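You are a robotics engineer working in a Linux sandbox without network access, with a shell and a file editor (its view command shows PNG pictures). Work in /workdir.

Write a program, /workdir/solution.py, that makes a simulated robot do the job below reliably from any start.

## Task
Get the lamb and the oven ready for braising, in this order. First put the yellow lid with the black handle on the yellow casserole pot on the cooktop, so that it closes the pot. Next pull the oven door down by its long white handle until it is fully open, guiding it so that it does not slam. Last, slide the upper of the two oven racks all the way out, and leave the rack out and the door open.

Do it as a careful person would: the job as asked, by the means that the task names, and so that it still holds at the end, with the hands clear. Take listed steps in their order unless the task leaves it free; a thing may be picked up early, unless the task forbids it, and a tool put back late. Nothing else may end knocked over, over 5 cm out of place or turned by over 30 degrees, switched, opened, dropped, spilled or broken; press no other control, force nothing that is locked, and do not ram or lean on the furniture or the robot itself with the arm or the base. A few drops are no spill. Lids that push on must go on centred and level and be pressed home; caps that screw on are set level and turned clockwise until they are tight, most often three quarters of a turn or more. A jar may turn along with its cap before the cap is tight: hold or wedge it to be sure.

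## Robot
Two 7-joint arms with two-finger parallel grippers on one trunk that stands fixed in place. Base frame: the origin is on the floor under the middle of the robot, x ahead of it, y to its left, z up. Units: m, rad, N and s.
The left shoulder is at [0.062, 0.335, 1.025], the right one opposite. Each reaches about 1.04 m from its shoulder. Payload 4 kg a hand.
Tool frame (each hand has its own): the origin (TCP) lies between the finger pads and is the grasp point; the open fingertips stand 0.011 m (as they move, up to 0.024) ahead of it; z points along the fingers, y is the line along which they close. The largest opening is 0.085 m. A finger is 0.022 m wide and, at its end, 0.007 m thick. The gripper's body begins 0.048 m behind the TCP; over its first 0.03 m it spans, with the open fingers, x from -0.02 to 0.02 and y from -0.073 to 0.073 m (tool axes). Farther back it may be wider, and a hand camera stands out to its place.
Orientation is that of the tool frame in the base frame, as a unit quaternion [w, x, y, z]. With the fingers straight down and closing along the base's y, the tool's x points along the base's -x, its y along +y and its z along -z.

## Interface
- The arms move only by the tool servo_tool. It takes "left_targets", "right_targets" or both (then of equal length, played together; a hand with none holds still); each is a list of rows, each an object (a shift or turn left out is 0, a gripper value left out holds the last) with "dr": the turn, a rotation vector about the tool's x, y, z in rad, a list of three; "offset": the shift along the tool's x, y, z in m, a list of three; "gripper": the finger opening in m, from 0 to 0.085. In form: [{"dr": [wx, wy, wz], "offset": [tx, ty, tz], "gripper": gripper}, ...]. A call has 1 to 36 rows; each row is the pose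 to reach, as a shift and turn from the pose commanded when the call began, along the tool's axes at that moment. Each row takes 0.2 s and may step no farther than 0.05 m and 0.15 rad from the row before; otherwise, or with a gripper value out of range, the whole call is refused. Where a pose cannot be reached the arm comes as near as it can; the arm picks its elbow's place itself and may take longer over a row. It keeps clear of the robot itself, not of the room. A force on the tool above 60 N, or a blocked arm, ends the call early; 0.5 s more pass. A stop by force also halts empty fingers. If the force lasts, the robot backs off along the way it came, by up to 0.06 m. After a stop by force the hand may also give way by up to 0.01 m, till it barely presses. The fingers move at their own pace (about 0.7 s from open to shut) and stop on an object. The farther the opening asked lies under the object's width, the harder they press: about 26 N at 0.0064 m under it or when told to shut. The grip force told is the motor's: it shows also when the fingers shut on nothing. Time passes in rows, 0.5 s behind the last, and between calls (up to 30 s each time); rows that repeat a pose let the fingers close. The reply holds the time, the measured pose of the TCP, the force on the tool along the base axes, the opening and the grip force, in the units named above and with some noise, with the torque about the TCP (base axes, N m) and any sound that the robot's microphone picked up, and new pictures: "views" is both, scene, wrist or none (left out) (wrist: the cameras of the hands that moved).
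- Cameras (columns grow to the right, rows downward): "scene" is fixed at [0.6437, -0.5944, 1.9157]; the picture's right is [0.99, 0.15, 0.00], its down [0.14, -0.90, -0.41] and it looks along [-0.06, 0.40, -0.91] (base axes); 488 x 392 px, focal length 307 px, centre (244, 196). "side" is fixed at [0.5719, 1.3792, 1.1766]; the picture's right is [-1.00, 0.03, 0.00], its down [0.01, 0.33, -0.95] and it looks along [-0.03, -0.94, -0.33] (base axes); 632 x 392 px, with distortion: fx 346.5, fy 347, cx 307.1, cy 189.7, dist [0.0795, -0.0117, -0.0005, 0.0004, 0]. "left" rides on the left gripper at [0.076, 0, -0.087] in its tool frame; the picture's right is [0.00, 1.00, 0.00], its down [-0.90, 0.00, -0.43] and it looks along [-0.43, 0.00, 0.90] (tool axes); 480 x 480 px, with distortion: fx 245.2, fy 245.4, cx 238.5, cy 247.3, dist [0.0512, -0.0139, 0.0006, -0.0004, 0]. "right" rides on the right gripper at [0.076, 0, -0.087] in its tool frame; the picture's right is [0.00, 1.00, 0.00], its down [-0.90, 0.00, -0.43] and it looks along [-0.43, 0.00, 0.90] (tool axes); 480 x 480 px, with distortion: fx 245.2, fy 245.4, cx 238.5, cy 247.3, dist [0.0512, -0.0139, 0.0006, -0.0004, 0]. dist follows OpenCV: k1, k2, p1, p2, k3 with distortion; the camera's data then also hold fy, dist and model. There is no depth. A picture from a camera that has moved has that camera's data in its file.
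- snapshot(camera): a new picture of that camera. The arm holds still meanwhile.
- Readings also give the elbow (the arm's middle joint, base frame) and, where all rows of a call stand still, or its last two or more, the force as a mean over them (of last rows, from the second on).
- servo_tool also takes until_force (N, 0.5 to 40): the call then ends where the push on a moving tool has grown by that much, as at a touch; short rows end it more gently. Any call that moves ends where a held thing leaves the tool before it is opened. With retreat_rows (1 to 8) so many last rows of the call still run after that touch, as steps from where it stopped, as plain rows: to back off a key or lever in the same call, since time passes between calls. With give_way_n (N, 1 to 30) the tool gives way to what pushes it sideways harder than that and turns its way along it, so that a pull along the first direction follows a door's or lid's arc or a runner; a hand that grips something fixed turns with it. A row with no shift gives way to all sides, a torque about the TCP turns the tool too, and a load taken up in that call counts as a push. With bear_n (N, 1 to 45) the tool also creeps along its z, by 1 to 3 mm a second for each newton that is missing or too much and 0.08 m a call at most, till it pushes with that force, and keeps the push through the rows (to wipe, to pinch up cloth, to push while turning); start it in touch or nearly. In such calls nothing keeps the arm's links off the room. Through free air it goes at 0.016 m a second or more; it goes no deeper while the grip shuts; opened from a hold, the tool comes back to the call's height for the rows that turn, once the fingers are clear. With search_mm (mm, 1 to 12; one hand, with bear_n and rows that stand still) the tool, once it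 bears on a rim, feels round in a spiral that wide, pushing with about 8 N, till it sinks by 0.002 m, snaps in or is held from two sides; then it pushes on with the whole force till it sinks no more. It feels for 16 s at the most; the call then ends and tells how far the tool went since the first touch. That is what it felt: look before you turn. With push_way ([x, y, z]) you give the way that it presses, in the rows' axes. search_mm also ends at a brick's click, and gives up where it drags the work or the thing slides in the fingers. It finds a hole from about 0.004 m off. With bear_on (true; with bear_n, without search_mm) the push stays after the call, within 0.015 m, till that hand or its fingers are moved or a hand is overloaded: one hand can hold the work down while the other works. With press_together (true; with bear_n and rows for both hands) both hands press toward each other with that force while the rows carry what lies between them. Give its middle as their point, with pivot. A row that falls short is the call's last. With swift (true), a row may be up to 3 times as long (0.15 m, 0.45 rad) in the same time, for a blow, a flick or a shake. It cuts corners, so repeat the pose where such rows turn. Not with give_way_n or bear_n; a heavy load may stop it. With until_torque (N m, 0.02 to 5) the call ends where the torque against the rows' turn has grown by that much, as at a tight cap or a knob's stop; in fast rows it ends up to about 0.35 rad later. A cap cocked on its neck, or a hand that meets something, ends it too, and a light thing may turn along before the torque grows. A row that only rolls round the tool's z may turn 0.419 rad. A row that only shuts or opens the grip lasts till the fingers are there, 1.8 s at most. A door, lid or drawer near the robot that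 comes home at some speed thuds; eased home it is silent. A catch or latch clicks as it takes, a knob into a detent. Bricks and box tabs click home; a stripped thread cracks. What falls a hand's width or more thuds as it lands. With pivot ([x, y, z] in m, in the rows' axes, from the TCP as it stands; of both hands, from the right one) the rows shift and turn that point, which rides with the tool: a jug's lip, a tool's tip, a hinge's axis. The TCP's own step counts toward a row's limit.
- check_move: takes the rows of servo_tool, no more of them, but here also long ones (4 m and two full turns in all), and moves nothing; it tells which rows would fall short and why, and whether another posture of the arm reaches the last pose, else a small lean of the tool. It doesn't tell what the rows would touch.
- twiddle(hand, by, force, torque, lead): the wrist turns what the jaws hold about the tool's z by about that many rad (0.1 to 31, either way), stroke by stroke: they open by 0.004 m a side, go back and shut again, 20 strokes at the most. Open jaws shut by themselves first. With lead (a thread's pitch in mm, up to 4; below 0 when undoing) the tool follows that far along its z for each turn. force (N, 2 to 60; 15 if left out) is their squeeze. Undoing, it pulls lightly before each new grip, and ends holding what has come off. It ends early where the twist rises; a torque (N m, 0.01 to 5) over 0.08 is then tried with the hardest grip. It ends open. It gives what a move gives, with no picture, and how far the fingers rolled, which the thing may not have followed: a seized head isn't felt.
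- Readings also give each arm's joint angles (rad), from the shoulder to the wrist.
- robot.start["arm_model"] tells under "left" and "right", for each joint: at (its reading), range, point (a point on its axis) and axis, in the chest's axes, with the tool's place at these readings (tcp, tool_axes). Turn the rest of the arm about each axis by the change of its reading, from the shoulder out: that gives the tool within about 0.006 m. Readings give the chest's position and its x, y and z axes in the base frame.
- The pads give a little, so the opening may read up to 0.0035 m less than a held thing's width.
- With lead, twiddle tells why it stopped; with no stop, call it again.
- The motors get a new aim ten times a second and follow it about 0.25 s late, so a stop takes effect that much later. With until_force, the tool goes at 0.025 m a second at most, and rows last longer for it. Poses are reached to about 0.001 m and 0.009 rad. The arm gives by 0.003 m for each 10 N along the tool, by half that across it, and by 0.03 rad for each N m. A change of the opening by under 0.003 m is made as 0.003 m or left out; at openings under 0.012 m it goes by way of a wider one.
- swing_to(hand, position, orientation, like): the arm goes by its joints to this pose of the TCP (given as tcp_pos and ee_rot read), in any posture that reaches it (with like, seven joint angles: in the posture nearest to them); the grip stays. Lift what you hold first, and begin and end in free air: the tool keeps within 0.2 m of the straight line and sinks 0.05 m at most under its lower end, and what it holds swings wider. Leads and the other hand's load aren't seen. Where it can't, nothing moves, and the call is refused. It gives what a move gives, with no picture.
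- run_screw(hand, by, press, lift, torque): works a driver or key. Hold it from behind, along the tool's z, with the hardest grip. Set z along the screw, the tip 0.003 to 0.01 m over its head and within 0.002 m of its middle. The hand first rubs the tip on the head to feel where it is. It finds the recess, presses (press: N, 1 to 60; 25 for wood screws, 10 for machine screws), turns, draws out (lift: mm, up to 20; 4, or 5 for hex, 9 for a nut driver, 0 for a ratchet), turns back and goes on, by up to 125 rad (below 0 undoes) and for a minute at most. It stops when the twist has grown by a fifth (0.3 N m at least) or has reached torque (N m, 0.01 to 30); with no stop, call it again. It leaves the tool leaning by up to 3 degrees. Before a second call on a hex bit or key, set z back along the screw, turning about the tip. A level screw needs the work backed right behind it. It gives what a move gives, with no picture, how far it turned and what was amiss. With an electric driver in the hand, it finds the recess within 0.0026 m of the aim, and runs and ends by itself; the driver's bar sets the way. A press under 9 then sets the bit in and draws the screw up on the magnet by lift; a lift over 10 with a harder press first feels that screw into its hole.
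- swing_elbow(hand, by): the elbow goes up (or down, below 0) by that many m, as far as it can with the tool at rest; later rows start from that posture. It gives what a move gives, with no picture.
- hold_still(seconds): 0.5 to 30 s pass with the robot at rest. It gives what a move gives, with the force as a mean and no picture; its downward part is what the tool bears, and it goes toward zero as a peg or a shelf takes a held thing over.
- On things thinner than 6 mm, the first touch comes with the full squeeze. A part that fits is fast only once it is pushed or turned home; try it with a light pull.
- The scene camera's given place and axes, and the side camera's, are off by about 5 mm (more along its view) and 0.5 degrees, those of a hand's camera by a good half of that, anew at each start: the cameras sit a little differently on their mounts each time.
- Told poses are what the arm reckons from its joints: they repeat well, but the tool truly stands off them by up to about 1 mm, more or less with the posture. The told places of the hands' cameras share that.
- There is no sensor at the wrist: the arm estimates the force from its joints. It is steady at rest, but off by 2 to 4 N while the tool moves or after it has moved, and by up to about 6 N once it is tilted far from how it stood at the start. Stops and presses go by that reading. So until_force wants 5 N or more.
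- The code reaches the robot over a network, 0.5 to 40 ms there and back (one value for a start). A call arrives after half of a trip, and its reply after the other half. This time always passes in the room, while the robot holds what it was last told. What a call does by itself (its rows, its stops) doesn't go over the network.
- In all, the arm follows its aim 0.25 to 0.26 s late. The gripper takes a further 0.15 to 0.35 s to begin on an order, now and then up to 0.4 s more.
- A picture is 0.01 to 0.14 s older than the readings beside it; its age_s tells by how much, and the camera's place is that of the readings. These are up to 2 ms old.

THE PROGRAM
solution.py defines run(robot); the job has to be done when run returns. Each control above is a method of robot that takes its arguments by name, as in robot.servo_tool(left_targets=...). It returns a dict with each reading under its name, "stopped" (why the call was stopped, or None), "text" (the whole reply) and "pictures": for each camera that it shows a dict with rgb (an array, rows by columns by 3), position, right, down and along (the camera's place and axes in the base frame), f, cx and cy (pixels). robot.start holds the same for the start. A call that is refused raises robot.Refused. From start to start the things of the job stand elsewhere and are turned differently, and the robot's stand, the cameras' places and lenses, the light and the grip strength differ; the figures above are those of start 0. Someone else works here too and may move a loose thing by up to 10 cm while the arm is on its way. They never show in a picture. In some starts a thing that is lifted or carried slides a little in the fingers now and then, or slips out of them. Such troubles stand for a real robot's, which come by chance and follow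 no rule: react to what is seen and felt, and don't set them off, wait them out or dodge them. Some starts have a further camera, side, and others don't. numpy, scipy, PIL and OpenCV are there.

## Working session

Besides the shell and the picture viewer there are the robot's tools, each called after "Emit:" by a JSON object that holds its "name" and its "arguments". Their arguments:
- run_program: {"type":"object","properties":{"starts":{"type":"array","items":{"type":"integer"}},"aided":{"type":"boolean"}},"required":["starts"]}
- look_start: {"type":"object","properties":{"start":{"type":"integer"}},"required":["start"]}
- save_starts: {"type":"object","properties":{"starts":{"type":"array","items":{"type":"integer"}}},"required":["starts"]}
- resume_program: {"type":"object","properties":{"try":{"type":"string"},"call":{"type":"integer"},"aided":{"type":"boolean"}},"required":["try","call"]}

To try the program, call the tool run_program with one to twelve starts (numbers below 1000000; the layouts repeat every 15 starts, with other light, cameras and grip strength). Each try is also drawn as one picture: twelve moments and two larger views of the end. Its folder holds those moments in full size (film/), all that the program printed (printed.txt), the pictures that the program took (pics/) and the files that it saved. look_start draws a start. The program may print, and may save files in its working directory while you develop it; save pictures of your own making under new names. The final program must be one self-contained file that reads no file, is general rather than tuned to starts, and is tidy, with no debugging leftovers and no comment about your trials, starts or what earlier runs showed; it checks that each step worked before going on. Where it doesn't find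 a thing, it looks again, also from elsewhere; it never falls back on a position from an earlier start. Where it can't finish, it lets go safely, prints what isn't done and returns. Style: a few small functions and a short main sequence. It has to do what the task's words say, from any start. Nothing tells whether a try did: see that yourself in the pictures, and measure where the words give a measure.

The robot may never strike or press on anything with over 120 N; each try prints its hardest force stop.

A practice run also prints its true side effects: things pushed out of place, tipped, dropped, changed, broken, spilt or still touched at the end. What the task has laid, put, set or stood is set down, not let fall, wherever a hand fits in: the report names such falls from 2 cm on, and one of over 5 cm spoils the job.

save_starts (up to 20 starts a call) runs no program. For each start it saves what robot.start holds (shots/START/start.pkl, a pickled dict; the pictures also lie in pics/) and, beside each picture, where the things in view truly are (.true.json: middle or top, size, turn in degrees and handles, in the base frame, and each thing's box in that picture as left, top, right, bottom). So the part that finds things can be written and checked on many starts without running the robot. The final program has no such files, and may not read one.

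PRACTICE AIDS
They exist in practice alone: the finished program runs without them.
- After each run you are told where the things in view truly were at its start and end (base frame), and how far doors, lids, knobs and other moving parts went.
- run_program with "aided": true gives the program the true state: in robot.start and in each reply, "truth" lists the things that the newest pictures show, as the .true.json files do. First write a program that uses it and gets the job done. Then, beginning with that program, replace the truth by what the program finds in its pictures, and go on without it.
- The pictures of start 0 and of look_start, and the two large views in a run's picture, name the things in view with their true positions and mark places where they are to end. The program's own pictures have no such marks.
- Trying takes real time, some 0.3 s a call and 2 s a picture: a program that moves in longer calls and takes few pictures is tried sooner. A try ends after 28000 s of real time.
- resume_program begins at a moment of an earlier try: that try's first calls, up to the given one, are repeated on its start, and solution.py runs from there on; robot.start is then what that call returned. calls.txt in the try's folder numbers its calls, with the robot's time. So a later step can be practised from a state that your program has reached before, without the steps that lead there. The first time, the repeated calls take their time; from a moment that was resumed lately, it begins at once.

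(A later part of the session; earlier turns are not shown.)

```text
truly, parts that move: oven door turns from 0 (shut) to 88 (open) degrees: -0 at the start, -0 to -0 on the way, -0 at the end; front right burner knob turns from 0 (shut) to 190 (open) degrees: 0 at the start, 0 to 0 on the way, 0 at the end; oven dial turns from 0 (shut) to 240 (open) degrees: 0 at the start, 0 to 0 on the way, 0 at the end; back left burner knob turns from 0 (shut) to 190 (open) degrees: 0 at the start, 0 to 0 on the way, 0 at the end; back right burner knob turns from 0 (shut) to 190 (open) degrees: 0 at the start, 0 to 0 on the way, 0 at the end; top kitchen unit drawer slides from 0 (shut) to 635 (open) mm: 0 at the start, 0 to 0 on the way, 0 at the end; second kitchen unit drawer slides from 0 (shut) to 635 (open) mm: 0 at the start, 0 to 0 on the way, 0 at the end
obs lid [0.447, -0.454, 0.952] 46.0 0 pot [0.958, -0.345] -150.0 off -0.4970 0.1611 inhand [-0.0818 -0.362   0.2009] op 0.0852 F [0. 0. 0.]  []
over0.2 lid [0.447, -0.454, 0.952] 46.0 0 pot [0.958, -0.345] -150.0 off -0.4970 0.1611 inhand [-0.0003  0.0002  0.1998] op 0.0852 F [ 0.1 -0.5 -0.1]  []
over0.08 lid [0.45, -0.454, 0.952] 46.0 0 pot [0.958, -0.345] -150.0 off -0.4944 0.1596 inhand [0.0021 0.0023 0.079 ] op 0.0852 F [ 0.7 -1.2  0. ]  []
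grip lid [0.544, -0.461, 0.952] 46.0 0 pot [0.958, -0.345] -150.0 off -0.4165 0.1065 inhand [0.0601 0.0726 0.0008] op 0.0 F [ 1.  -1.3  1.4]  []
stage lid [0.555, -0.464, 0.952] 43.0 0 pot [0.958, -0.345] -150.0 off -0.4085 0.0984 inhand [-0.0606  0.0357  0.0157] op 0.0 F [-3.9  1.1  1.4]  []
staged lid [0.572, -0.489, 0.952] 31.0 0 pot [0.958, -0.345] -150.0 off -0.4063 0.0683 inhand [-0.0574  0.0624  0.0908] op 0.0852 F [ 0.1 -0.7 -0.9]  []
tilt7 lid [0.572, -0.489, 0.952] 31.0 0 pot [0.958, -0.345] -150.0 off -0.4063 0.0683 inhand [-0.0578  0.0004  0.0563] op 0.0852 F [ 2.8 -0.7  2.2]  []
grip2 lid [0.572, -0.489, 0.952] 31.0 0 pot [0.958, -0.345] -150.0 off -0.4063 0.0683 inhand [ 0.0033 -0.0003  0.0213] op 0.022 F [ 4.5 -2.1  2.1]  []
lift2 lid [0.573, -0.489, 1.091] 30.0 1 pot [0.958, -0.345] -150.0 off -0.4054 0.0678 inhand [0.0038 0.0002 0.0213] op 0.022 F [  2.   -0.9 -16.1]  []
hover lid [0.794, -0.44, 1.087] 30.0 0 pot [0.958, -0.345] -150.0 off -0.1895 -0.0003 inhand [ 0.0028 -0.0007  0.0216] op 0.022 F [  3.   -2.2 -16.9]  []
Lhover lid [0.794, -0.44, 1.087] 30.0 0 pot [0.958, -0.345] -150.0 off -0.1895 -0.0003 inhand [ 0.0028 -0.0007  0.0216] op 0.022 F [  3.   -2.2 -16.9]  []
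slid lid [0.957, -0.344, 1.06] 30.0 1 pot [0.962, -0.343] -150.0 off -0.0048 0.0016 inhand [ 0.0022 -0.0013  0.0219] op 0.022 F [ 3.  -3.1 -5.4]  []
wiggled lid [0.963, -0.344, 1.058] 30.0 0 pot [0.962, -0.343] -150.0 off 0.0004 -0.0014 inhand [ 0.0015 -0.0008  0.0221] op 0.022 F [ 6.8 -0.9 -3.1]  []
back lid [0.963, -0.343, 1.058] 30.0 0 pot [0.962, -0.343] -150.0 off 0.0009 -0.0005 inhand [-0.0331 -0.0012  0.2166] op 0.0852 F [ 3.8 -1.4  2.1]  []
Lback lid [0.963, -0.343, 1.058] 30.0 0 pot [0.962, -0.343] -150.0 off 0.0009 -0.0005 inhand [-0.0331 -0.0012  0.2166] op 0.0852 F [ 3.8 -1.4  2.1]  []

start 10: the program ran to its end; ended at 60 s after 44 calls; force stops 0; side effects: none; picture: runs/021_start10/film.png
truly, at the start (base frame, m): casserole lid middle [0.434, -0.378, 0.952], turned 116.0 degrees; casserole pot middle [0.922, -0.38, 0.97], turned -150.0 degrees; oven door middle [0.834, 0.057, 0.516], turned to -0.0 degrees (shut 0.0, open 88.0); front right burner knob middle [0.597, -0.144, 0.848], turned to 0.0 degrees (shut 0.0, open 190.0)
truly, at the end (base frame, m): casserole lid middle [0.922, -0.38, 1.058], turned 30.0 degrees; casserole pot middle [0.923, -0.38, 0.97], turned -150.0 degrees; oven door middle [0.834, 0.057, 0.516], turned to -0.0 degrees (shut 0.0, open 88.0); back right burner knob middle [0.667, -0.073, 0.848], turned to 0.0 degrees (shut 0.0, open 190.0); front right burner knob middle [0.597, -0.144, 0.848], turned to 0.0 degrees (shut 0.0, open 190.0); oven dial middle [0.816, 0.075, 0.848], turned to 0.0 degrees (shut 0.0, open 240.0); pink cutting board middle [0.637, -0.707, 0.922], turned -135.0 degrees
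truly, parts that move: oven door turns from 0 (shut) to 88 (open) degrees: -0 at the start, -0 to -0 on the way, -0 at the end; front right burner knob turns from 0 (shut) to 190 (open) degrees: 0 at the start, 0 to 0 on the way, 0 at the end; oven dial turns from 0 (shut) to 240 (open) degrees: 0 at the start, 0 to 0 on the way, 0 at the end; back right burner knob turns from 0 (shut) to 190 (open) degrees: 0 at the start, 0 to 0 on the way, 0 at the end; back left burner knob turns from 0 (shut) to 190 (open) degrees: 0 at the start, 0 to 0 on the way, 0 at the end; top kitchen unit drawer slides from 0 (shut) to 635 (open) mm: 0 at the start, 0 to 0 on the way, 0 at the end; second kitchen unit drawer slides from 0 (shut) to 635 (open) mm: 0 at the start, 0 to 0 on the way, 0 at the end
obs lid [0.434, -0.378, 0.952] 116.0 0 pot [0.922, -0.38] -150.0 off -0.4216 0.2457 inhand [-0.0852 -0.2382  0.2303] op 0.0853 F [0. 0. 0.]  []
over0.2 lid [0.434, -0.378, 0.952] 116.0 0 pot [0.922, -0.38] -150.0 off -0.4216 0.2457 inhand [-0.0007  0.0002  0.2003] op 0.0853 F [-0.1 -0.2 -1.1]  []
over0.08 lid [0.434, -0.378, 0.952] 116.0 0 pot [0.922, -0.38] -150.0 off -0.4216 0.2457 inhand [ 0.0005 -0.0002  0.08  ] op 0.0853 F [-0.5  0.7 -1.4]  []
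grip lid [0.434, -0.377, 0.952] 116.0 0 pot [0.922, -0.38] -150.0 off -0.4211 0.2466 inhand [ 0.0009 -0.0001 -0.0002] op 0.0217 F [-0.7 -0.2 -3. ]  []
stage lid [0.556, -0.441, 0.965] 31.0 0 pot [0.922, -0.38] -150.0 off -0.3475 0.1302 inhand [ 0.0002 -0.0006 -0.0003] op 0.0217 F [ -0.3   0.6 -16.3]  []
staged lid [0.556, -0.442, 0.952] 30.0 0 pot [0.922, -0.38] -150.0 off -0.3480 0.1293 inhand [ 0.0003 -0.0005  0.0904] op 0.0853 F [-0.6 -0.8 -2.4]  []
tilt7 lid [0.556, -0.442, 0.952] 30.0 0 pot [0.922, -0.38] -150.0 off -0.3480 0.1293 inhand [-0.0582 -0.0002  0.0563] op 0.0853 F [ 0.5 -2.  -0.2]  []
grip2 lid [0.556, -0.442, 0.952] 30.0 0 pot [0.922, -0.38] -150.0 off -0.3480 0.1293 inhand [ 0.003  -0.0005  0.0209] op 0.022 F [ 0.  -1.9 -0.3]  []
lift2 lid [0.557, -0.442, 1.09] 30.0 1 pot [0.922, -0.38] -150.0 off -0.3471 0.1288 inhand [ 0.0029 -0.0006  0.0209] op 0.022 F [ -0.1  -0.9 -16.7]  []
hover lid [0.758, -0.474, 1.087] 30.0 1 pot [0.922, -0.38] -150.0 off -0.1890 0.0006 inhand [ 0.0029 -0.0004  0.0207] op 0.022 F [  0.1  -2.2 -18.6]  []
Lhover lid [0.758, -0.474, 1.087] 30.0 1 pot [0.922, -0.38] -150.0 off -0.1890 0.0006 inhand [ 0.0029 -0.0004  0.0207] op 0.022 F [  0.1  -2.2 -18.6]  []
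slid lid [0.922, -0.38, 1.058] 30.0 0 pot [0.923, -0.38] -150.0 off -0.0009 0.0005 inhand [0.0014 0.0001 0.0213] op 0.022 F [ 1.5 -5.  -9. ]  []
wiggled lid [0.922, -0.38, 1.058] 30.0 0 pot [0.923, -0.38] -150.0 off -0.0009 0.0005 inhand [ 0.0008 -0.0004  0.0214] op 0.022 F [ 1.7 -1.3 -8.3]  []
back lid [0.922, -0.38, 1.058] 30.0 0 pot [0.923, -0.38] -150.0 off -0.0009 0.0005 inhand [-0.0358  0.0003  0.214 ] op 0.0853 F [-0.6 -2.1  1.3]  []
Lback lid [0.922, -0.38, 1.058] 30.0 0 pot [0.923, -0.38] -150.0 off -0.0009 0.0005 inhand [-0.0358  0.0003  0.214 ] op 0.0853 F [-0.6 -2.1  1.3]  []

start 11: the program ran to its end; ended at 65 s after 44 calls; force stops 1, the hardest at 60 N; side effects: none; picture: runs/021_start11/film.png
truly, at the start (base frame, m): casserole lid middle [0.458, -0.363, 0.952], turned -66.0 degrees; casserole pot middle [0.958, -0.345, 0.97], turned -150.0 degrees; oven door middle [0.869, 0.092, 0.516], turned to -0.0 degrees (shut 0.0, open 88.0); front right burner knob middle [0.632, -0.109, 0.848], turned to 0.0 degrees (shut 0.0, open 190.0)
truly, at the end (base frame, m): casserole lid middle [0.958, -0.347, 1.06], turned -151.0 degrees; casserole pot middle [0.971, -0.34, 0.97], turned -150.0 degrees; oven door middle [0.869, 0.092, 0.516], turned to -0.0 degrees (shut 0.0, open 88.0); back right burner knob middle [0.703, -0.038, 0.848], turned to 0.0 degrees (shut 0.0, open 190.0); front right burner knob middle [0.632, -0.109, 0.848], turned to 0.0 degrees (shut 0.0, open 190.0); oven dial middle [0.851, 0.111, 0.848], turned to 0.0 degrees (shut 0.0, open 240.0); pink cutting board middle [0.672, -0.672, 0.922], turned -135.0 degrees
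truly, parts that move: oven door turns from 0 (shut) to 88 (open) degrees: -0 at the start, -0 to -0 on the way, -0 at the end; front right burner knob turns from 0 (shut) to 190 (open) degrees: 0 at the start, 0 to 0 on the way, 0 at the end; oven dial turns from 0 (shut) to 240 (open) degrees: 0 at the start, 0 to 0 on the way, 0 at the end; back right burner knob turns from 0 (shut) to 190 (open) degrees: 0 at the start, 0 to 0 on the way, 0 at the end; back left burner knob turns from 0 (shut) to 190 (open) degrees: 0 at the start, 0 to 0 on the way, 0 at the end; top kitchen unit drawer slides from 0 (shut) to 635 (open) mm: 0 at the start, 0 to 0 on the way, 0 at the end; second kitchen unit drawer slides from 0 (shut) to 635 (open) mm: 0 at the start, 0 to 0 on the way, 0 at the end
obs lid [0.458, -0.363, 0.952] -66.0 0 pot [0.958, -0.345] -150.0 off -0.4420 0.2344 inhand [-0.1012 -0.2417  0.2004] op 0.0853 F [0. 0. 0.]  []
over0.2 lid [0.458, -0.363, 0.952] -66.0 0 pot [0.958, -0.345] -150.0 off -0.4420 0.2344 inhand [-0.0012 -0.0004  0.2004] op 0.0853 F [-1.1 -0.2  0.2]  []
over0.08 lid [0.458, -0.363, 0.952] -66.0 0 pot [0.958, -0.345] -150.0 off -0.4420 0.2344 inhand [-0.0012  0.0007  0.0798] op 0.0853 F [-0.4 -0.5  0.7]  []
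grip lid [0.415, -0.392, 0.952] -67.0 0 pot [0.958, -0.345] -150.0 off -0.4938 0.2308 inhand [-0.0073 -0.0342  0.0267] op 0.0086 F [-0.4 -0.2  0.4] stopped in row 1 (right hand): the force on the tool passed its limit at 60 N (the readings are from after the stop); the commanded pose is now the measured one []
stage lid [0.415, -0.392, 0.952] -67.0 0 pot [0.958, -0.345] -150.0 off -0.4938 0.2308 inhand [-0.1447 -0.0995  0.0138] op 0.0482 F [-0.4 -0.6  0.2]  []
staged lid [0.415, -0.392, 0.952] -67.0 0 pot [0.958, -0.345] -150.0 off -0.4938 0.2308 inhand [-0.1445 -0.1003  0.0894] op 0.0853 F [-0.2 -2.   0.4]  []
tilt7 lid [0.415, -0.392, 0.952] -67.0 0 pot [0.958, -0.345] -150.0 off -0.4938 0.2308 inhand [-0.0672  0.0188  0.0409] op 0.0853 F [-1.6 -1.9 -1.3]  []
grip2 lid [0.398, -0.396, 0.952] -67.0 0 pot [0.958, -0.345] -150.0 off -0.5105 0.2358 inhand [-0.0048  0.0002  0.0083] op 0.022 F [4.3 0.3 2.2]  []
lift2 lid [0.407, -0.396, 1.086] -150.0 13 pot [0.958, -0.345] -150.0 off -0.5027 0.2313 inhand [-0.0085 -0.0003  0.0116] op 0.022 F [ -2.6  -2.2 -17.2]  []
hover lid [0.785, -0.445, 1.088] -150.0 13 pot [0.958, -0.345] -150.0 off -0.1998 -0.0001 inhand [-0.0085 -0.0002  0.0118] op 0.022 F [ -3.1  -1.5 -17.9]  []
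Lhover lid [0.785, -0.445, 1.088] -150.0 13 pot [0.958, -0.345] -150.0 off -0.1998 -0.0001 inhand [-0.0076 -0.0002  0.0113] op 0.022 F [ -3.1  -1.5 -17.9]  []
slid lid [0.943, -0.353, 1.061] -150.0 2 pot [0.958, -0.345] -150.0 off -0.0170 0.0006 inhand [-0.0073 -0.0006  0.0091] op 0.022 F [-3.6 -2.2 -8.3]  []
wiggled lid [0.958, -0.348, 1.06] -151.0 1 pot [0.971, -0.34] -150.0 off -0.0153 -0.0004 inhand [-0.0066 -0.0005  0.0096] op 0.022 F [ 3.1 -4.  -7.4]  []
back lid [0.958, -0.347, 1.06] -151.0 1 pot [0.971, -0.34] -150.0 off -0.0148 0.0004 inhand [-0.045   0.0002  0.2046] op 0.0853 F [-1.6 -1.6 -2.3]  []
Lback lid [0.958, -0.347, 1.06] -151.0 1 pot [0.971, -0.34] -150.0 off -0.0148 0.0004 inhand [-0.045   0.0002  0.2046] op 0.0853 F [-1.6 -1.6 -2.3]  []

start 12: the program ran to its end; ended at 65 s after 44 calls; force stops 0; side effects: none; picture: runs/021_start12/film.png
truly, at the start (base frame, m): casserole lid middle [0.443, -0.431, 0.952], turned 135.0 degrees; casserole pot middle [0.958, -0.345, 0.97], turned -150.0 degrees; oven door middle [0.869, 0.092, 0.516], turned to -0.0 degrees (shut 0.0, open 88.0); front right burner knob middle [0.632, -0.109, 0.848], turned to 0.0 degrees (shut 0.0, open 190.0)
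truly, at the end (base frame, m): casserole lid middle [0.96, -0.345, 1.058], turned -150.0 degrees; casserole pot middle [0.96, -0.344, 0.97], turned -150.0 degrees; oven door middle [0.869, 0.092, 0.516], turned to -0.0 degrees (shut 0.0, open 88.0); back right burner knob middle [0.703, -0.038, 0.848], turned to 0.0 degrees (shut 0.0, open 190.0); front right burner knob middle [0.632, -0.109, 0.848], turned to 0.0 degrees (shut 0.0, open 190.0); oven dial middle [0.851, 0.111, 0.848], turned to 0.0 degrees (shut 0.0, open 240.0); pink cutting board middle [0.672, -0.672, 0.922], turned -135.0 degrees
truly, parts that move: oven door turns from 0 (shut) to 88 (open) degrees: -0 at the start, -0 to -0 on the way, -0 at the end; front right burner knob turns from 0 (shut) to 190 (open) degrees: 0 at the start, 0 to 0 on the way, 0 at the end; oven dial turns from 0 (shut) to 240 (open) degrees: 0 at the start, 0 to 0 on the way, 0 at the end; back left burner knob turns from 0 (shut) to 190 (open) degrees: 0 at the start, 0 to 0 on the way, 0 at the end; back right burner knob turns from 0 (shut) to 190 (open) degrees: 0 at the start, 0 to 0 on the way, 0 at the end; top kitchen unit drawer slides from 0 (shut) to 635 (open) mm: 0 at the start, 0 to 0 on the way, 0 at the end; second kitchen unit drawer slides from 0 (shut) to 635 (open) mm: 0 at the start, 0 to 0 on the way, 0 at the end
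obs lid [0.443, -0.431, 0.952] 135.0 0 pot [0.958, -0.345] -150.0 off -0.4890 0.1830 inhand [-0.0764 -0.3482  0.1998] op 0.0853 F [0. 0. 0.]  []
over0.2 lid [0.443, -0.431, 0.952] 135.0 0 pot [0.958, -0.345] -150.0 off -0.4890 0.1830 inhand [ 0.0005 -0.0002  0.1991] op 0.0853 F [-1.1  1.7  1.1]  []
over0.08 lid [0.443, -0.431, 0.952] 135.0 0 pot [0.958, -0.345] -150.0 off -0.4890 0.1830 inhand [ 0.0004 -0.0001  0.0795] op 0.0853 F [-0.2  0.5  1.4]  []
grip lid [0.443, -0.431, 0.952] 135.0 0 pot [0.958, -0.345] -150.0 off -0.4890 0.1830 inhand [0.0001 0.0006 0.0001] op 0.0218 F [0.7 0.3 0.7]  []
stage lid [0.59, -0.406, 0.959] -151.0 0 pot [0.958, -0.345] -150.0 off -0.3492 0.1312 inhand [ 0.     -0.0002  0.0066] op 0.0218 F [ -0.4   0.6 -14.9]  []
staged lid [0.59, -0.407, 0.952] -150.0 0 pot [0.958, -0.345] -150.0 off -0.3497 0.1303 inhand [-0.0003  0.001   0.0897] op 0.0853 F [-0.1 -0.3 -0.6]  []
tilt7 lid [0.59, -0.407, 0.952] -150.0 0 pot [0.958, -0.345] -150.0 off -0.3497 0.1303 inhand [-0.0571 -0.0002  0.0566] op 0.0853 F [ 2.  -0.4 -0.3]  []
grip2 lid [0.59, -0.407, 0.952] -150.0 0 pot [0.958, -0.345] -150.0 off -0.3497 0.1303 inhand [0.0031 0.     0.0211] op 0.0221 F [ 2.9  1.  -0.1]  []
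lift2 lid [0.59, -0.406, 1.092] -150.0 1 pot [0.958, -0.345] -150.0 off -0.3492 0.1312 inhand [ 0.0034 -0.001   0.0216] op 0.0221 F [  1.4   0.4 -15.3]  []
hover lid [0.793, -0.44, 1.088] -150.0 1 pot [0.958, -0.345] -150.0 off -0.1904 0.0002 inhand [ 0.0038 -0.0005  0.0208] op 0.0221 F [  2.   -0.4 -17.3]  []
Lhover lid [0.793, -0.44, 1.088] -150.0 1 pot [0.958, -0.345] -150.0 off -0.1904 0.0002 inhand [ 0.0038 -0.0005  0.0208] op 0.0221 F [  2.   -0.4 -17.3]  []
slid lid [0.958, -0.345, 1.058] -150.0 0 pot [0.96, -0.344] -150.0 off -0.0022 0.0001 inhand [ 0.0033 -0.0005  0.0209] op 0.0221 F [ 0.6 -0.6 -8.1]  []
wiggled lid [0.961, -0.345, 1.058] -150.0 0 pot [0.96, -0.344] -150.0 off 0.0004 -0.0014 inhand [ 0.003  -0.0004  0.0211] op 0.0221 F [ 5.8 -1.  -6. ]  []
back lid [0.96, -0.345, 1.058] -150.0 0 pot [0.96, -0.344] -150.0 off -0.0005 -0.0009 inhand [-0.035   0.0005  0.2168] op 0.0853 F [ 1.7 -0.3 -1. ]  []
Lback lid [0.96, -0.345, 1.058] -150.0 0 pot [0.96, -0.344] -150.0 off -0.0005 -0.0009 inhand [-0.035   0.0005  0.2168] op 0.0853 F [ 1.7 -0.3 -1. ]  []
```

```bash
cd /workdir; ls dev runs | head -150; cat dev/base.py
```

```text
dev:
a.png
base.py
cam.py
e1.py
e10.py
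e11.py
e12.py
e2.py
e3.py
e4.py
e5.py
e6.py
e7.py
e8.py
e9.py
grip.py
k1.py
k2.py
k3.py
k4.py
kin.py
m_left.png
m_right.png
m_scene.png
m_side.png
mont.py
srs.py
summ.py

runs:
002_start0
003_start0
004_start0
005_start0
006_start0
007_start6
008_start6
009_start0
010_start2
011_start2
012_start2
016_start0
017_start0
018_start2
019_start2
020_start2
021_start0
021_start1
021_start10
021_start11
021_start12
021_start3
021_start4
021_start5
021_start6
021_start7
021_start8
021_start9
import numpy as np, pickle, time
from scipy.spatial.transform import Rotation as Rot
np.set_printoptions(precision=4,suppress=True,linewidth=200)
UP=np.array([0,0,1.])
def unit(v): v=np.asarray(v,float); return v/np.linalg.norm(v)
def rot(axis,a):
    x,y,z=axis; K=np.array([[0,-z,y],[z,0,-x],[-y,x,0]]); return np.eye(3)+np.sin(a)*K+(1-np.cos(a))*K@K
def frame(z,x):
    z=unit(z); x=unit(x-z*np.dot(x,z)); return np.column_stack([x,np.cross(z,x),z])
def q2R(q): return Rot.from_quat(q,scalar_first=True).as_matrix()
def R2q(R): return Rot.from_matrix(R).as_quat(scalar_first=True).tolist()
def rv(R): return Rot.from_matrix(R).as_rotvec()
CAMP=np.array([0.076,0,-0.087]); CAMR=np.array([[0,1,0],[-0.9023,0,-0.4312],[-0.4312,0,0.9023]]).T
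def lookpose(eye,target,xhint):
    al=unit(np.array(target)-eye); dn=unit(-np.array(xhint)+al*np.dot(xhint,al)); rt=np.cross(dn,al)
    R=np.column_stack([rt,dn,al])@CAMR.T; R=Rot.from_matrix(R).as_matrix()
    return eye-R@CAMP,R
SHOTS=[]
class Hand:
    def __init__(s,robot,name):
        s.robot=robot;s.name=name;s.take(robot.start); s.cp,s.cR=s.p,s.R
    def take(s,r):
        n=s.name; s.r=r; s.p=np.array(r[n+'_tcp_pos']); s.R=q2R(r[n+'_ee_rot']); s.q=np.array(r[n+'_joint angles'])
        s.F=np.array(r[n+'_contact_force']); s.T=np.array(r[n+'_torque']); s.op=r[n+'_opening']
        return r
    def log(s,tag=''):
        print(f'{tag} t={s.r["time_s"]} p={s.p} z={s.R[:,2]} F={s.F} T={s.T} op={s.op} gf={s.r[s.name+"_grasp_force"]} q={s.q} stop={s.r["stopped"]}', [l for l in s.r['text'].split('\n') if not l.startswith(("left","right","chest","time_s","stopped"))])
    def rows(s,poses,grip=None,**kw):
        rows=[dict(offset=(s.cR.T@(x[0]-s.cp)).tolist(),dr=rv(s.cR.T@x[1]).tolist(),**({'gripper':float(x[2])} if len(x)>2 else {})) for x in poses]
        if grip is not None: rows[0]['gripper']=grip
        r=s.take(s.robot.servo_tool(**{s.name+'_targets':rows},**kw))
        if r['stopped'] or kw.get('give_way_n') or kw.get('bear_n'): s.cp,s.cR=s.p,s.R
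        else: s.cp,s.cR=poses[-1][:2]
        return r
    def move(s,p,R=None,step=0.04,ang=0.12,grip=None,**kw):
        R=s.cR if R is None else R; p=np.array(p,float); w=rv(s.cR.T@R)
        n=int(max(1,np.ceil(np.linalg.norm(p-s.cp)/step),np.ceil(np.linalg.norm(w)/ang)))
        poses=[(s.cp+(p-s.cp)*k/n,s.cR@Rot.from_rotvec(w*k/n).as_matrix()) for k in range(1,n+1)]
        for i in range(0,n,36):
            r=s.rows(poses[i:i+36],grip,**kw)
            if r['stopped']: break
        return r
    def grip(s,g): return s.rows([(s.cp,s.cR)],g)
    def swing(s,p,R,like=None):
        kw={} if like is None else dict(like=[float(x) for x in like])
        r=s.take(s.robot.swing_to(hand=s.name,position=[float(x) for x in p],orientation=R2q(R),**kw)); s.cp,s.cR=s.p,s.R
        return r
    def snap(s,cam=None,tag=''):
        cam=cam or s.name; r=s.robot.snapshot(camera=cam)
        SHOTS.append(dict(tag=tag,cam=cam,pic=r['pictures'][cam],truth=r.get('truth'),p=s.p,R=s.R,q=s.q))
        pickle.dump(SHOTS,open('shots.pkl','wb'))
        return r
def thing(r,name):
    t=r['truth']; t=t['things'] if isinstance(t,dict) else t
    return next((x for x in t if x['name']==name),None)
```

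```bash
cd /workdir; cat dev/e12.py; echo -------; cat dev/e8.py; echo -------; cat dev/e9.py; echo ------; cat dev/cam.py dev/mont.py dev/summ.py
```

```text
def lean(az,tilt):
    d=np.array([np.cos(az),np.sin(az),0]); return frame(d*np.sin(tilt)-UP*np.cos(tilt),d*np.cos(tilt)+UP*np.sin(tilt))
def run(robot):
    L=Hand(robot,'left');H=Hand(robot,'right')
    last={}
    def see(r):
        for nm in ('casserole lid','casserole pot'):
            t=thing(r,nm)
            if t: last[nm]=t
        return last.get('casserole lid'),last.get('casserole pot')
    lid,pot=see(robot.start)
    def rep(tag,hand=H):
        l,p=see(hand.snap(tag=tag)); e=np.array(l['centre'])-p['centre']; g=np.array(l['handles'][0])-H.p
        print(tag,'lid',l['centre'],l['yaw'],l['tilt'],'pot',p['centre'][:2],p['yaw'],'off %.4f %.4f'%(e@dd,e@ee),'inhand',g@H.R,'op',H.op,'F',H.F,H.r['stopped'] or '',[x for x in H.r['text'].split('\n') if x.startswith(('right hand','sound'))]); return l,p
    L.swing([0.55,0.33,1.17],lean(np.radians(-30),np.radians(48)),like=[-0.7,0.1,-0.3,1.7,-0.8,0.9,1.2]); r=L.snap(tag='survey'); lid,pot=see(r)
    d=thing(r,'oven door'); piv=np.array(d['pivot']); a=-unit(d['axis']); n=np.cross(UP,a); O=piv*[1,1,0]
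    paz=np.radians(pot['yaw']+180); pc=np.array(pot['centre']); dd=np.array([np.cos(paz),np.sin(paz),0]); ee=np.cross(UP,dd)
    L.move(O+n*0.38+UP*0.95,frame(-n-UP*0.5,UP)); L.snap(tag='front')
    L.move(L.cp+UP*0.2); L.move(pc+ee*0.32+UP*0.12,frame(-ee-UP*0.25,UP)); lid,pot=rep('obs',L)
    H.move(H.cp,lean(np.radians(100),0))
    for dz in (0.2,0.08):
        laz=paz+(np.radians(lid['yaw'])-paz+np.pi/2)%np.pi-np.pi/2; h=np.array(lid['handles'][0])
        H.move(h+UP*dz,lean(laz,0)); lid,pot=rep(f'over{dz}')
    laz=paz+(np.radians(lid['yaw'])-paz+np.pi/2)%np.pi-np.pi/2; h=np.array(lid['handles'][0])
    H.move(h+UP*0.05,lean(laz,0)); H.move(h,step=0.02); H.grip(0); rep('grip')
    H.move(h+UP*0.015,step=0.01)
    st=O-a*0.55-n*0.17+UP*h[2]
    H.move(st+UP*0.015,lean(paz,0),step=0.03); rep('stage')
    H.move(st-UP*0.002,step=0.005)
    H.grip(0.085); H.move(st+UP*0.09); lid,pot=rep('staged'); st=np.array(lid['handles'][0])
    laz=paz+(np.radians(lid['yaw'])-paz+np.pi/2)%np.pi-np.pi/2
    T=lean(paz,np.radians(60)); off=-dd*0.02+UP*0.008
    H.move(st+off+UP*0.07,lean(laz,np.radians(60))); lid,pot=rep('tilt7')
    H.move(st+off,step=0.02); H.grip(0); rep('grip2')
    H.move(H.cp+UP*0.14,T,step=0.02); lid,pot=rep('lift2'); pc=np.array(pot['centre'])
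    top=np.r_[pc[:2],1.089]+off
    H.move(top-dd*0.19+UP*0.03,step=0.02); rep('hover'); rep('Lhover',L)
    H.move(top-dd*0.15+UP*0.01,step=0.01)
    H.move(top+UP*0.008,step=0.008); lid,pot=rep('slid',L)
    e=np.array(pot['centre'])-lid['centre']; top=top+e*[1,1,0]
    H.move(top,step=0.004)
    H.rows([(top+0.004*(dd*np.cos(t)+ee*np.sin(t)),T) for t in np.linspace(0,2*np.pi,13)]+[(top,T)]); rep('wiggled',L)
    H.grip(0.05); H.move(H.cp+UP*0.05-dd*0.03); H.move(H.cp+UP*0.08-dd*0.12,grip=0.085); rep('back'); rep('Lback',L)
-------
def tip(g): return -0.033+np.sqrt(0.05715**2-(g/2-0.005)**2)
def run(robot):
    L=Hand(robot,'left')
    d=thing(robot.start,'oven door'); piv=np.array(d['pivot']); a=-unit(d['axis']); n=np.cross(UP,a)
    def uw(th): t=np.radians(th); return UP*np.cos(t)+n*np.sin(t), n*np.cos(t)-UP*np.sin(t)
    def pose(th,ph,be,ro,g,m,s=-0.03,sg=-1):
        u,w=uw(th); B=piv+0.506*u+0.056*w; t,v=uw(ph); t=-t
        R=rot(v,np.radians(be*sg)*np.sign(np.cross(v,t)@a))@rot(t,np.radians(-ro*sg))@frame(t,sg*a)
        side=np.sign(frame(t,sg*a)[:,1]@v)
        C=np.array([(x,side*y,tip(g)) for x in (-.011,.011) for y in (g/2,g/2+0.007)])@R.T
        k=np.argmin(C@v+1e-3*(C@t)); c=C[k]; mid=R@[0,side*g/2,tip(g)]
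        return B+(0.0115-c@v)*v+(m-mid@t)*t+s*a,R
    def ang(tag):
        r=L.snap('side',tag); print('   door',thing(r,'oven door')['now'])
    def go(k0,k1,N,grip=False):
        ks=[np.array(k0)+(np.array(k1)-k0)*i/N for i in range(1,N+1)]
        r=L.rows([pose(*k)+((k[4],) if grip else ()) for k in ks]); L.log(str(k1)); print('  err',L.p-pose(*k1)[0], np.linalg.norm(rv(L.R.T@pose(*k1)[1]))); ang(str(k1)); return k1
    k=(0,45,0,0,.023,.021); p,R=pose(*k)
    L.swing(p-R[:,2]*0.12,R,like=[0.2,1.07,0,1.5,-1.9,0.5,-2.4]); L.log('pre')
    L.grip(0.05)
    L.move(p,R,step=0.02,until_force=10); L.log('at'); L.snap(tag='at'); ang('at')
    L.grip(0); L.log('gripped')
    k=go(k,(30,60,0,0,.023,.021),20)
    k=go(k,(58,74,0,0,.023,.021),19)
    k=go(k,(58,74,0,0,.033,.019),3,True)
    k=go(k,(58,74,12,25,.05,.019),6,True)
    k=go(k,(58,72,22,45,.07,.019),5,True)
    k=go(k,(58,70,30,60,.085,.019),5,True)
    k=go(k,(58,66,30,90,.085,.019),6,True)
    k=go(k,(62,60,0,90,.085,.017),8,True)
    k=go(k,(70,50,0,90,0.02,.017),8,True)
    k=go(k,(78,44,0,90,0.02,.015),8,True)
    k=go(k,(82,40,0,90,0.02,.015),6,True)
    for i in range(6):
        L.move(L.cp+n*0.01+UP*0.002,step=0.003); L.log('ease'); ang('ease')
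    L.move(L.cp+n*0.02+UP*0.1); L.move(L.cp+UP*0.2); L.log('up'); ang('up')
-------
def run(robot):
    robot.start=robot.hold_still(seconds=0.5)
    L=Hand(robot,'left')
    piv=np.array([0.824,0.067,0.239]); a=unit([1,1,0]); n=np.cross(UP,a)
    def uw(th): t=np.radians(th); return UP*np.cos(t)+n*np.sin(t), n*np.cos(t)-UP*np.sin(t)
    def ang(tag,cam='side'):
        r=L.snap(cam,tag); d=thing(r,'oven door'); k=thing(r,'upper oven rack'); print('   door',d and d['now'],'rack',k and k['now'])
    def at(th,r,o,s=-0.03): u,w=uw(th); return piv+u*r+w*o+a*s
    z=L.cR[:,2]
    L.move(at(76,0.62,-0.045)-z*0.024); L.log('rise')
    L.move(at(76,0.53,-0.045)-z*0.024); L.log('over'); ang('over'); ang('over','left')
    L.rows([(at(t,0.53,-0.045)-z*0.024,L.cR) for t in np.arange(76.5,92,0.5)],until_force=10); L.log('press'); ang('press')
    e=L.p+z*0.024-piv; print('tip',e@n,e@UP)
    L.move(L.cp+UP*0.03,step=0.01); ang('rel')
    L.move(L.cp+UP*0.15,grip=0.085); L.log('up'); ang('up','left')
    R=frame(-n,-a); O=piv*[1,1,0]
    s=-0.1
    L.move(O+a*s+n*0.3+UP*0.62,frame(-n-UP*0.3,-a)); L.log('v1'); ang('v1','left')
    L.move(O+a*s+n*0.15+UP*0.70,frame(-n-UP*0.3,-a)); L.log('v2'); ang('v2','left')
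    L.move(O+a*s+n*0.08+UP*0.70,frame(-n-UP*0.3,-a)); L.log('v3'); ang('v3','left')
    L.move(O+a*s+n*0.05+UP*0.597,R,grip=0.05); L.log('v4'); ang('v4','left')
    L.move(O+a*s-n*0.059+UP*0.597,R,step=0.02,until_force=10); L.log('at'); ang('at','left'); ang('at')
    L.grip(0); L.log('grip')
    for i in range(6):
        r=L.move(L.cp+n*0.05,step=0.005,until_force=20); L.log('pull'); print((L.p-piv)@n); ang('pull')
        if r['stopped']: break
    L.grip(0.05); L.move(L.cp+n*0.06,step=0.02); L.log('off'); ang('off'); ang('off','left')
    L.move(L.cp+UP*0.2+n*0.02,frame(-n-UP*0.7,-a)); L.log('up'); ang('end'); ang('end','left')
------
import numpy as np, cv2
def project(pic,P):
    d=np.asarray(P,float)-pic['position']; z=np.maximum(d@pic['along'],1e-3)
    x=d@pic['right']/z; y=d@pic['down']/z
    k1,k2,p1,p2,k3=pic.get('dist',np.zeros(5)); r2=np.minimum(x*x+y*y,2.5); k=1+r2*(k1+r2*(k2+r2*k3))
    return np.stack([pic['cx']+pic['f']*(x*k+2*p1*x*y+p2*(r2+2*x*x)),pic['cy']+pic.get('fy',pic['f'])*(y*k+p1*(r2+2*y*y)+2*p2*x*y)],-1)
def ray(pic,uv):
    K=np.array([[pic['f'],0,pic['cx']],[0,pic.get('fy',pic['f']),pic['cy']],[0,0,1.]])
    xy=cv2.undistortPoints(np.asarray(uv,float).reshape(-1,1,2),K,np.asarray(pic.get('dist',np.zeros(5)))).reshape(-1,2)
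    d=xy[:,:1]*pic['right']+xy[:,1:]*pic['down']+pic['along']; return d/np.linalg.norm(d,axis=1,keepdims=True)
def ortho(pic,o,ex,ey,xr,yr,res,grid=None,gamma=1):
    X,Y=np.meshgrid(np.arange(xr[0],xr[1],res),np.arange(yr[1],yr[0],-res))
    uv=project(pic,o+X[...,None]*ex+Y[...,None]*ey).astype(np.float32)
    im=cv2.remap(np.ascontiguousarray(pic['rgb']),uv[...,0],uv[...,1],cv2.INTER_CUBIC)
    if gamma!=1: im=(255*(im/255.)**gamma).astype(np.uint8)
    if grid:
        ov=im.copy()
        for x in np.arange(np.ceil(xr[0]/grid),xr[1]/grid):
            u=int(round((x*grid-xr[0])/res)); cv2.line(ov,(u,0),(u,im.shape[0]),(255,0,0) if x==0 else (0,255,255),1); cv2.putText(im,str(int(round(x*grid*1000))),(u+1,10),0,0.3,(255,255,0))
        for y in np.arange(np.ceil(yr[0]/grid),yr[1]/grid):
            v=int(round((yr[1]-y*grid)/res)); cv2.line(ov,(0,v),(im.shape[1],v),(255,0,0) if y==0 else (0,255,255),1); cv2.putText(im,str(int(round(y*grid*1000))),(0,v-1),0,0.3,(255,255,0))
        im=cv2.addWeighted(im,0.7,ov,0.3,0)
    return im
import sys,pickle
from PIL import Image, ImageDraw
import numpy as np
def mont(ims,cols=3,size=640,out='/workdir/dev/a.png',tags=None):
    rows=(len(ims)+cols-1)//cols; W=Image.new('RGB',(cols*size,rows*size))
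    for i,im in enumerate(ims):
        im=Image.fromarray(np.asarray(im)); k=size/max(im.size); im=im.resize((int(im.size[0]*k),int(im.size[1]*k)),Image.LANCZOS)
        if tags: ImageDraw.Draw(im).text((4,4),str(tags[i]),fill=(255,255,0))
        W.paste(im,((i%cols)*size,(i//cols)*size))
    W.save(out)
if __name__=='__main__':
    S=pickle.load(open(sys.argv[1]+'/shots.pkl','rb'))
    cols=int(sys.argv[2]) if len(sys.argv)>2 else 4
    if len(sys.argv)>3: S=[S[int(i)] for i in sys.argv[3].split(',')]
    mont([s['pic']['rgb'] for s in S],cols,1920//cols,tags=[s['tag'] for s in S])
import pickle,json,numpy as np,sys,glob,os
from PIL import Image
def things(n):
    d={}
    for f in glob.glob(f'shots/{n}/pics/*.true.json'):
        for t in json.load(open(f))['things']: d.setdefault(t['name'],t)
    return d
if __name__=='__main__':
  for n in sorted(int(x) for x in os.listdir('shots')):
    s=pickle.load(open(f'shots/{n}/start.pkl','rb'))
    print('==',n,list(s['pictures']),s['chest position'],s['left_tcp_pos'],s['right_tcp_pos'], s['pictures']['scene']['position'], s['pictures']['scene']['along'],s['pictures']['scene']['f'],s['pictures']['scene']['rgb'].shape)
    for k,t in things(n).items():
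        t=dict(t);t.pop('box',0);t.pop('name');print('   ',k,t)
```

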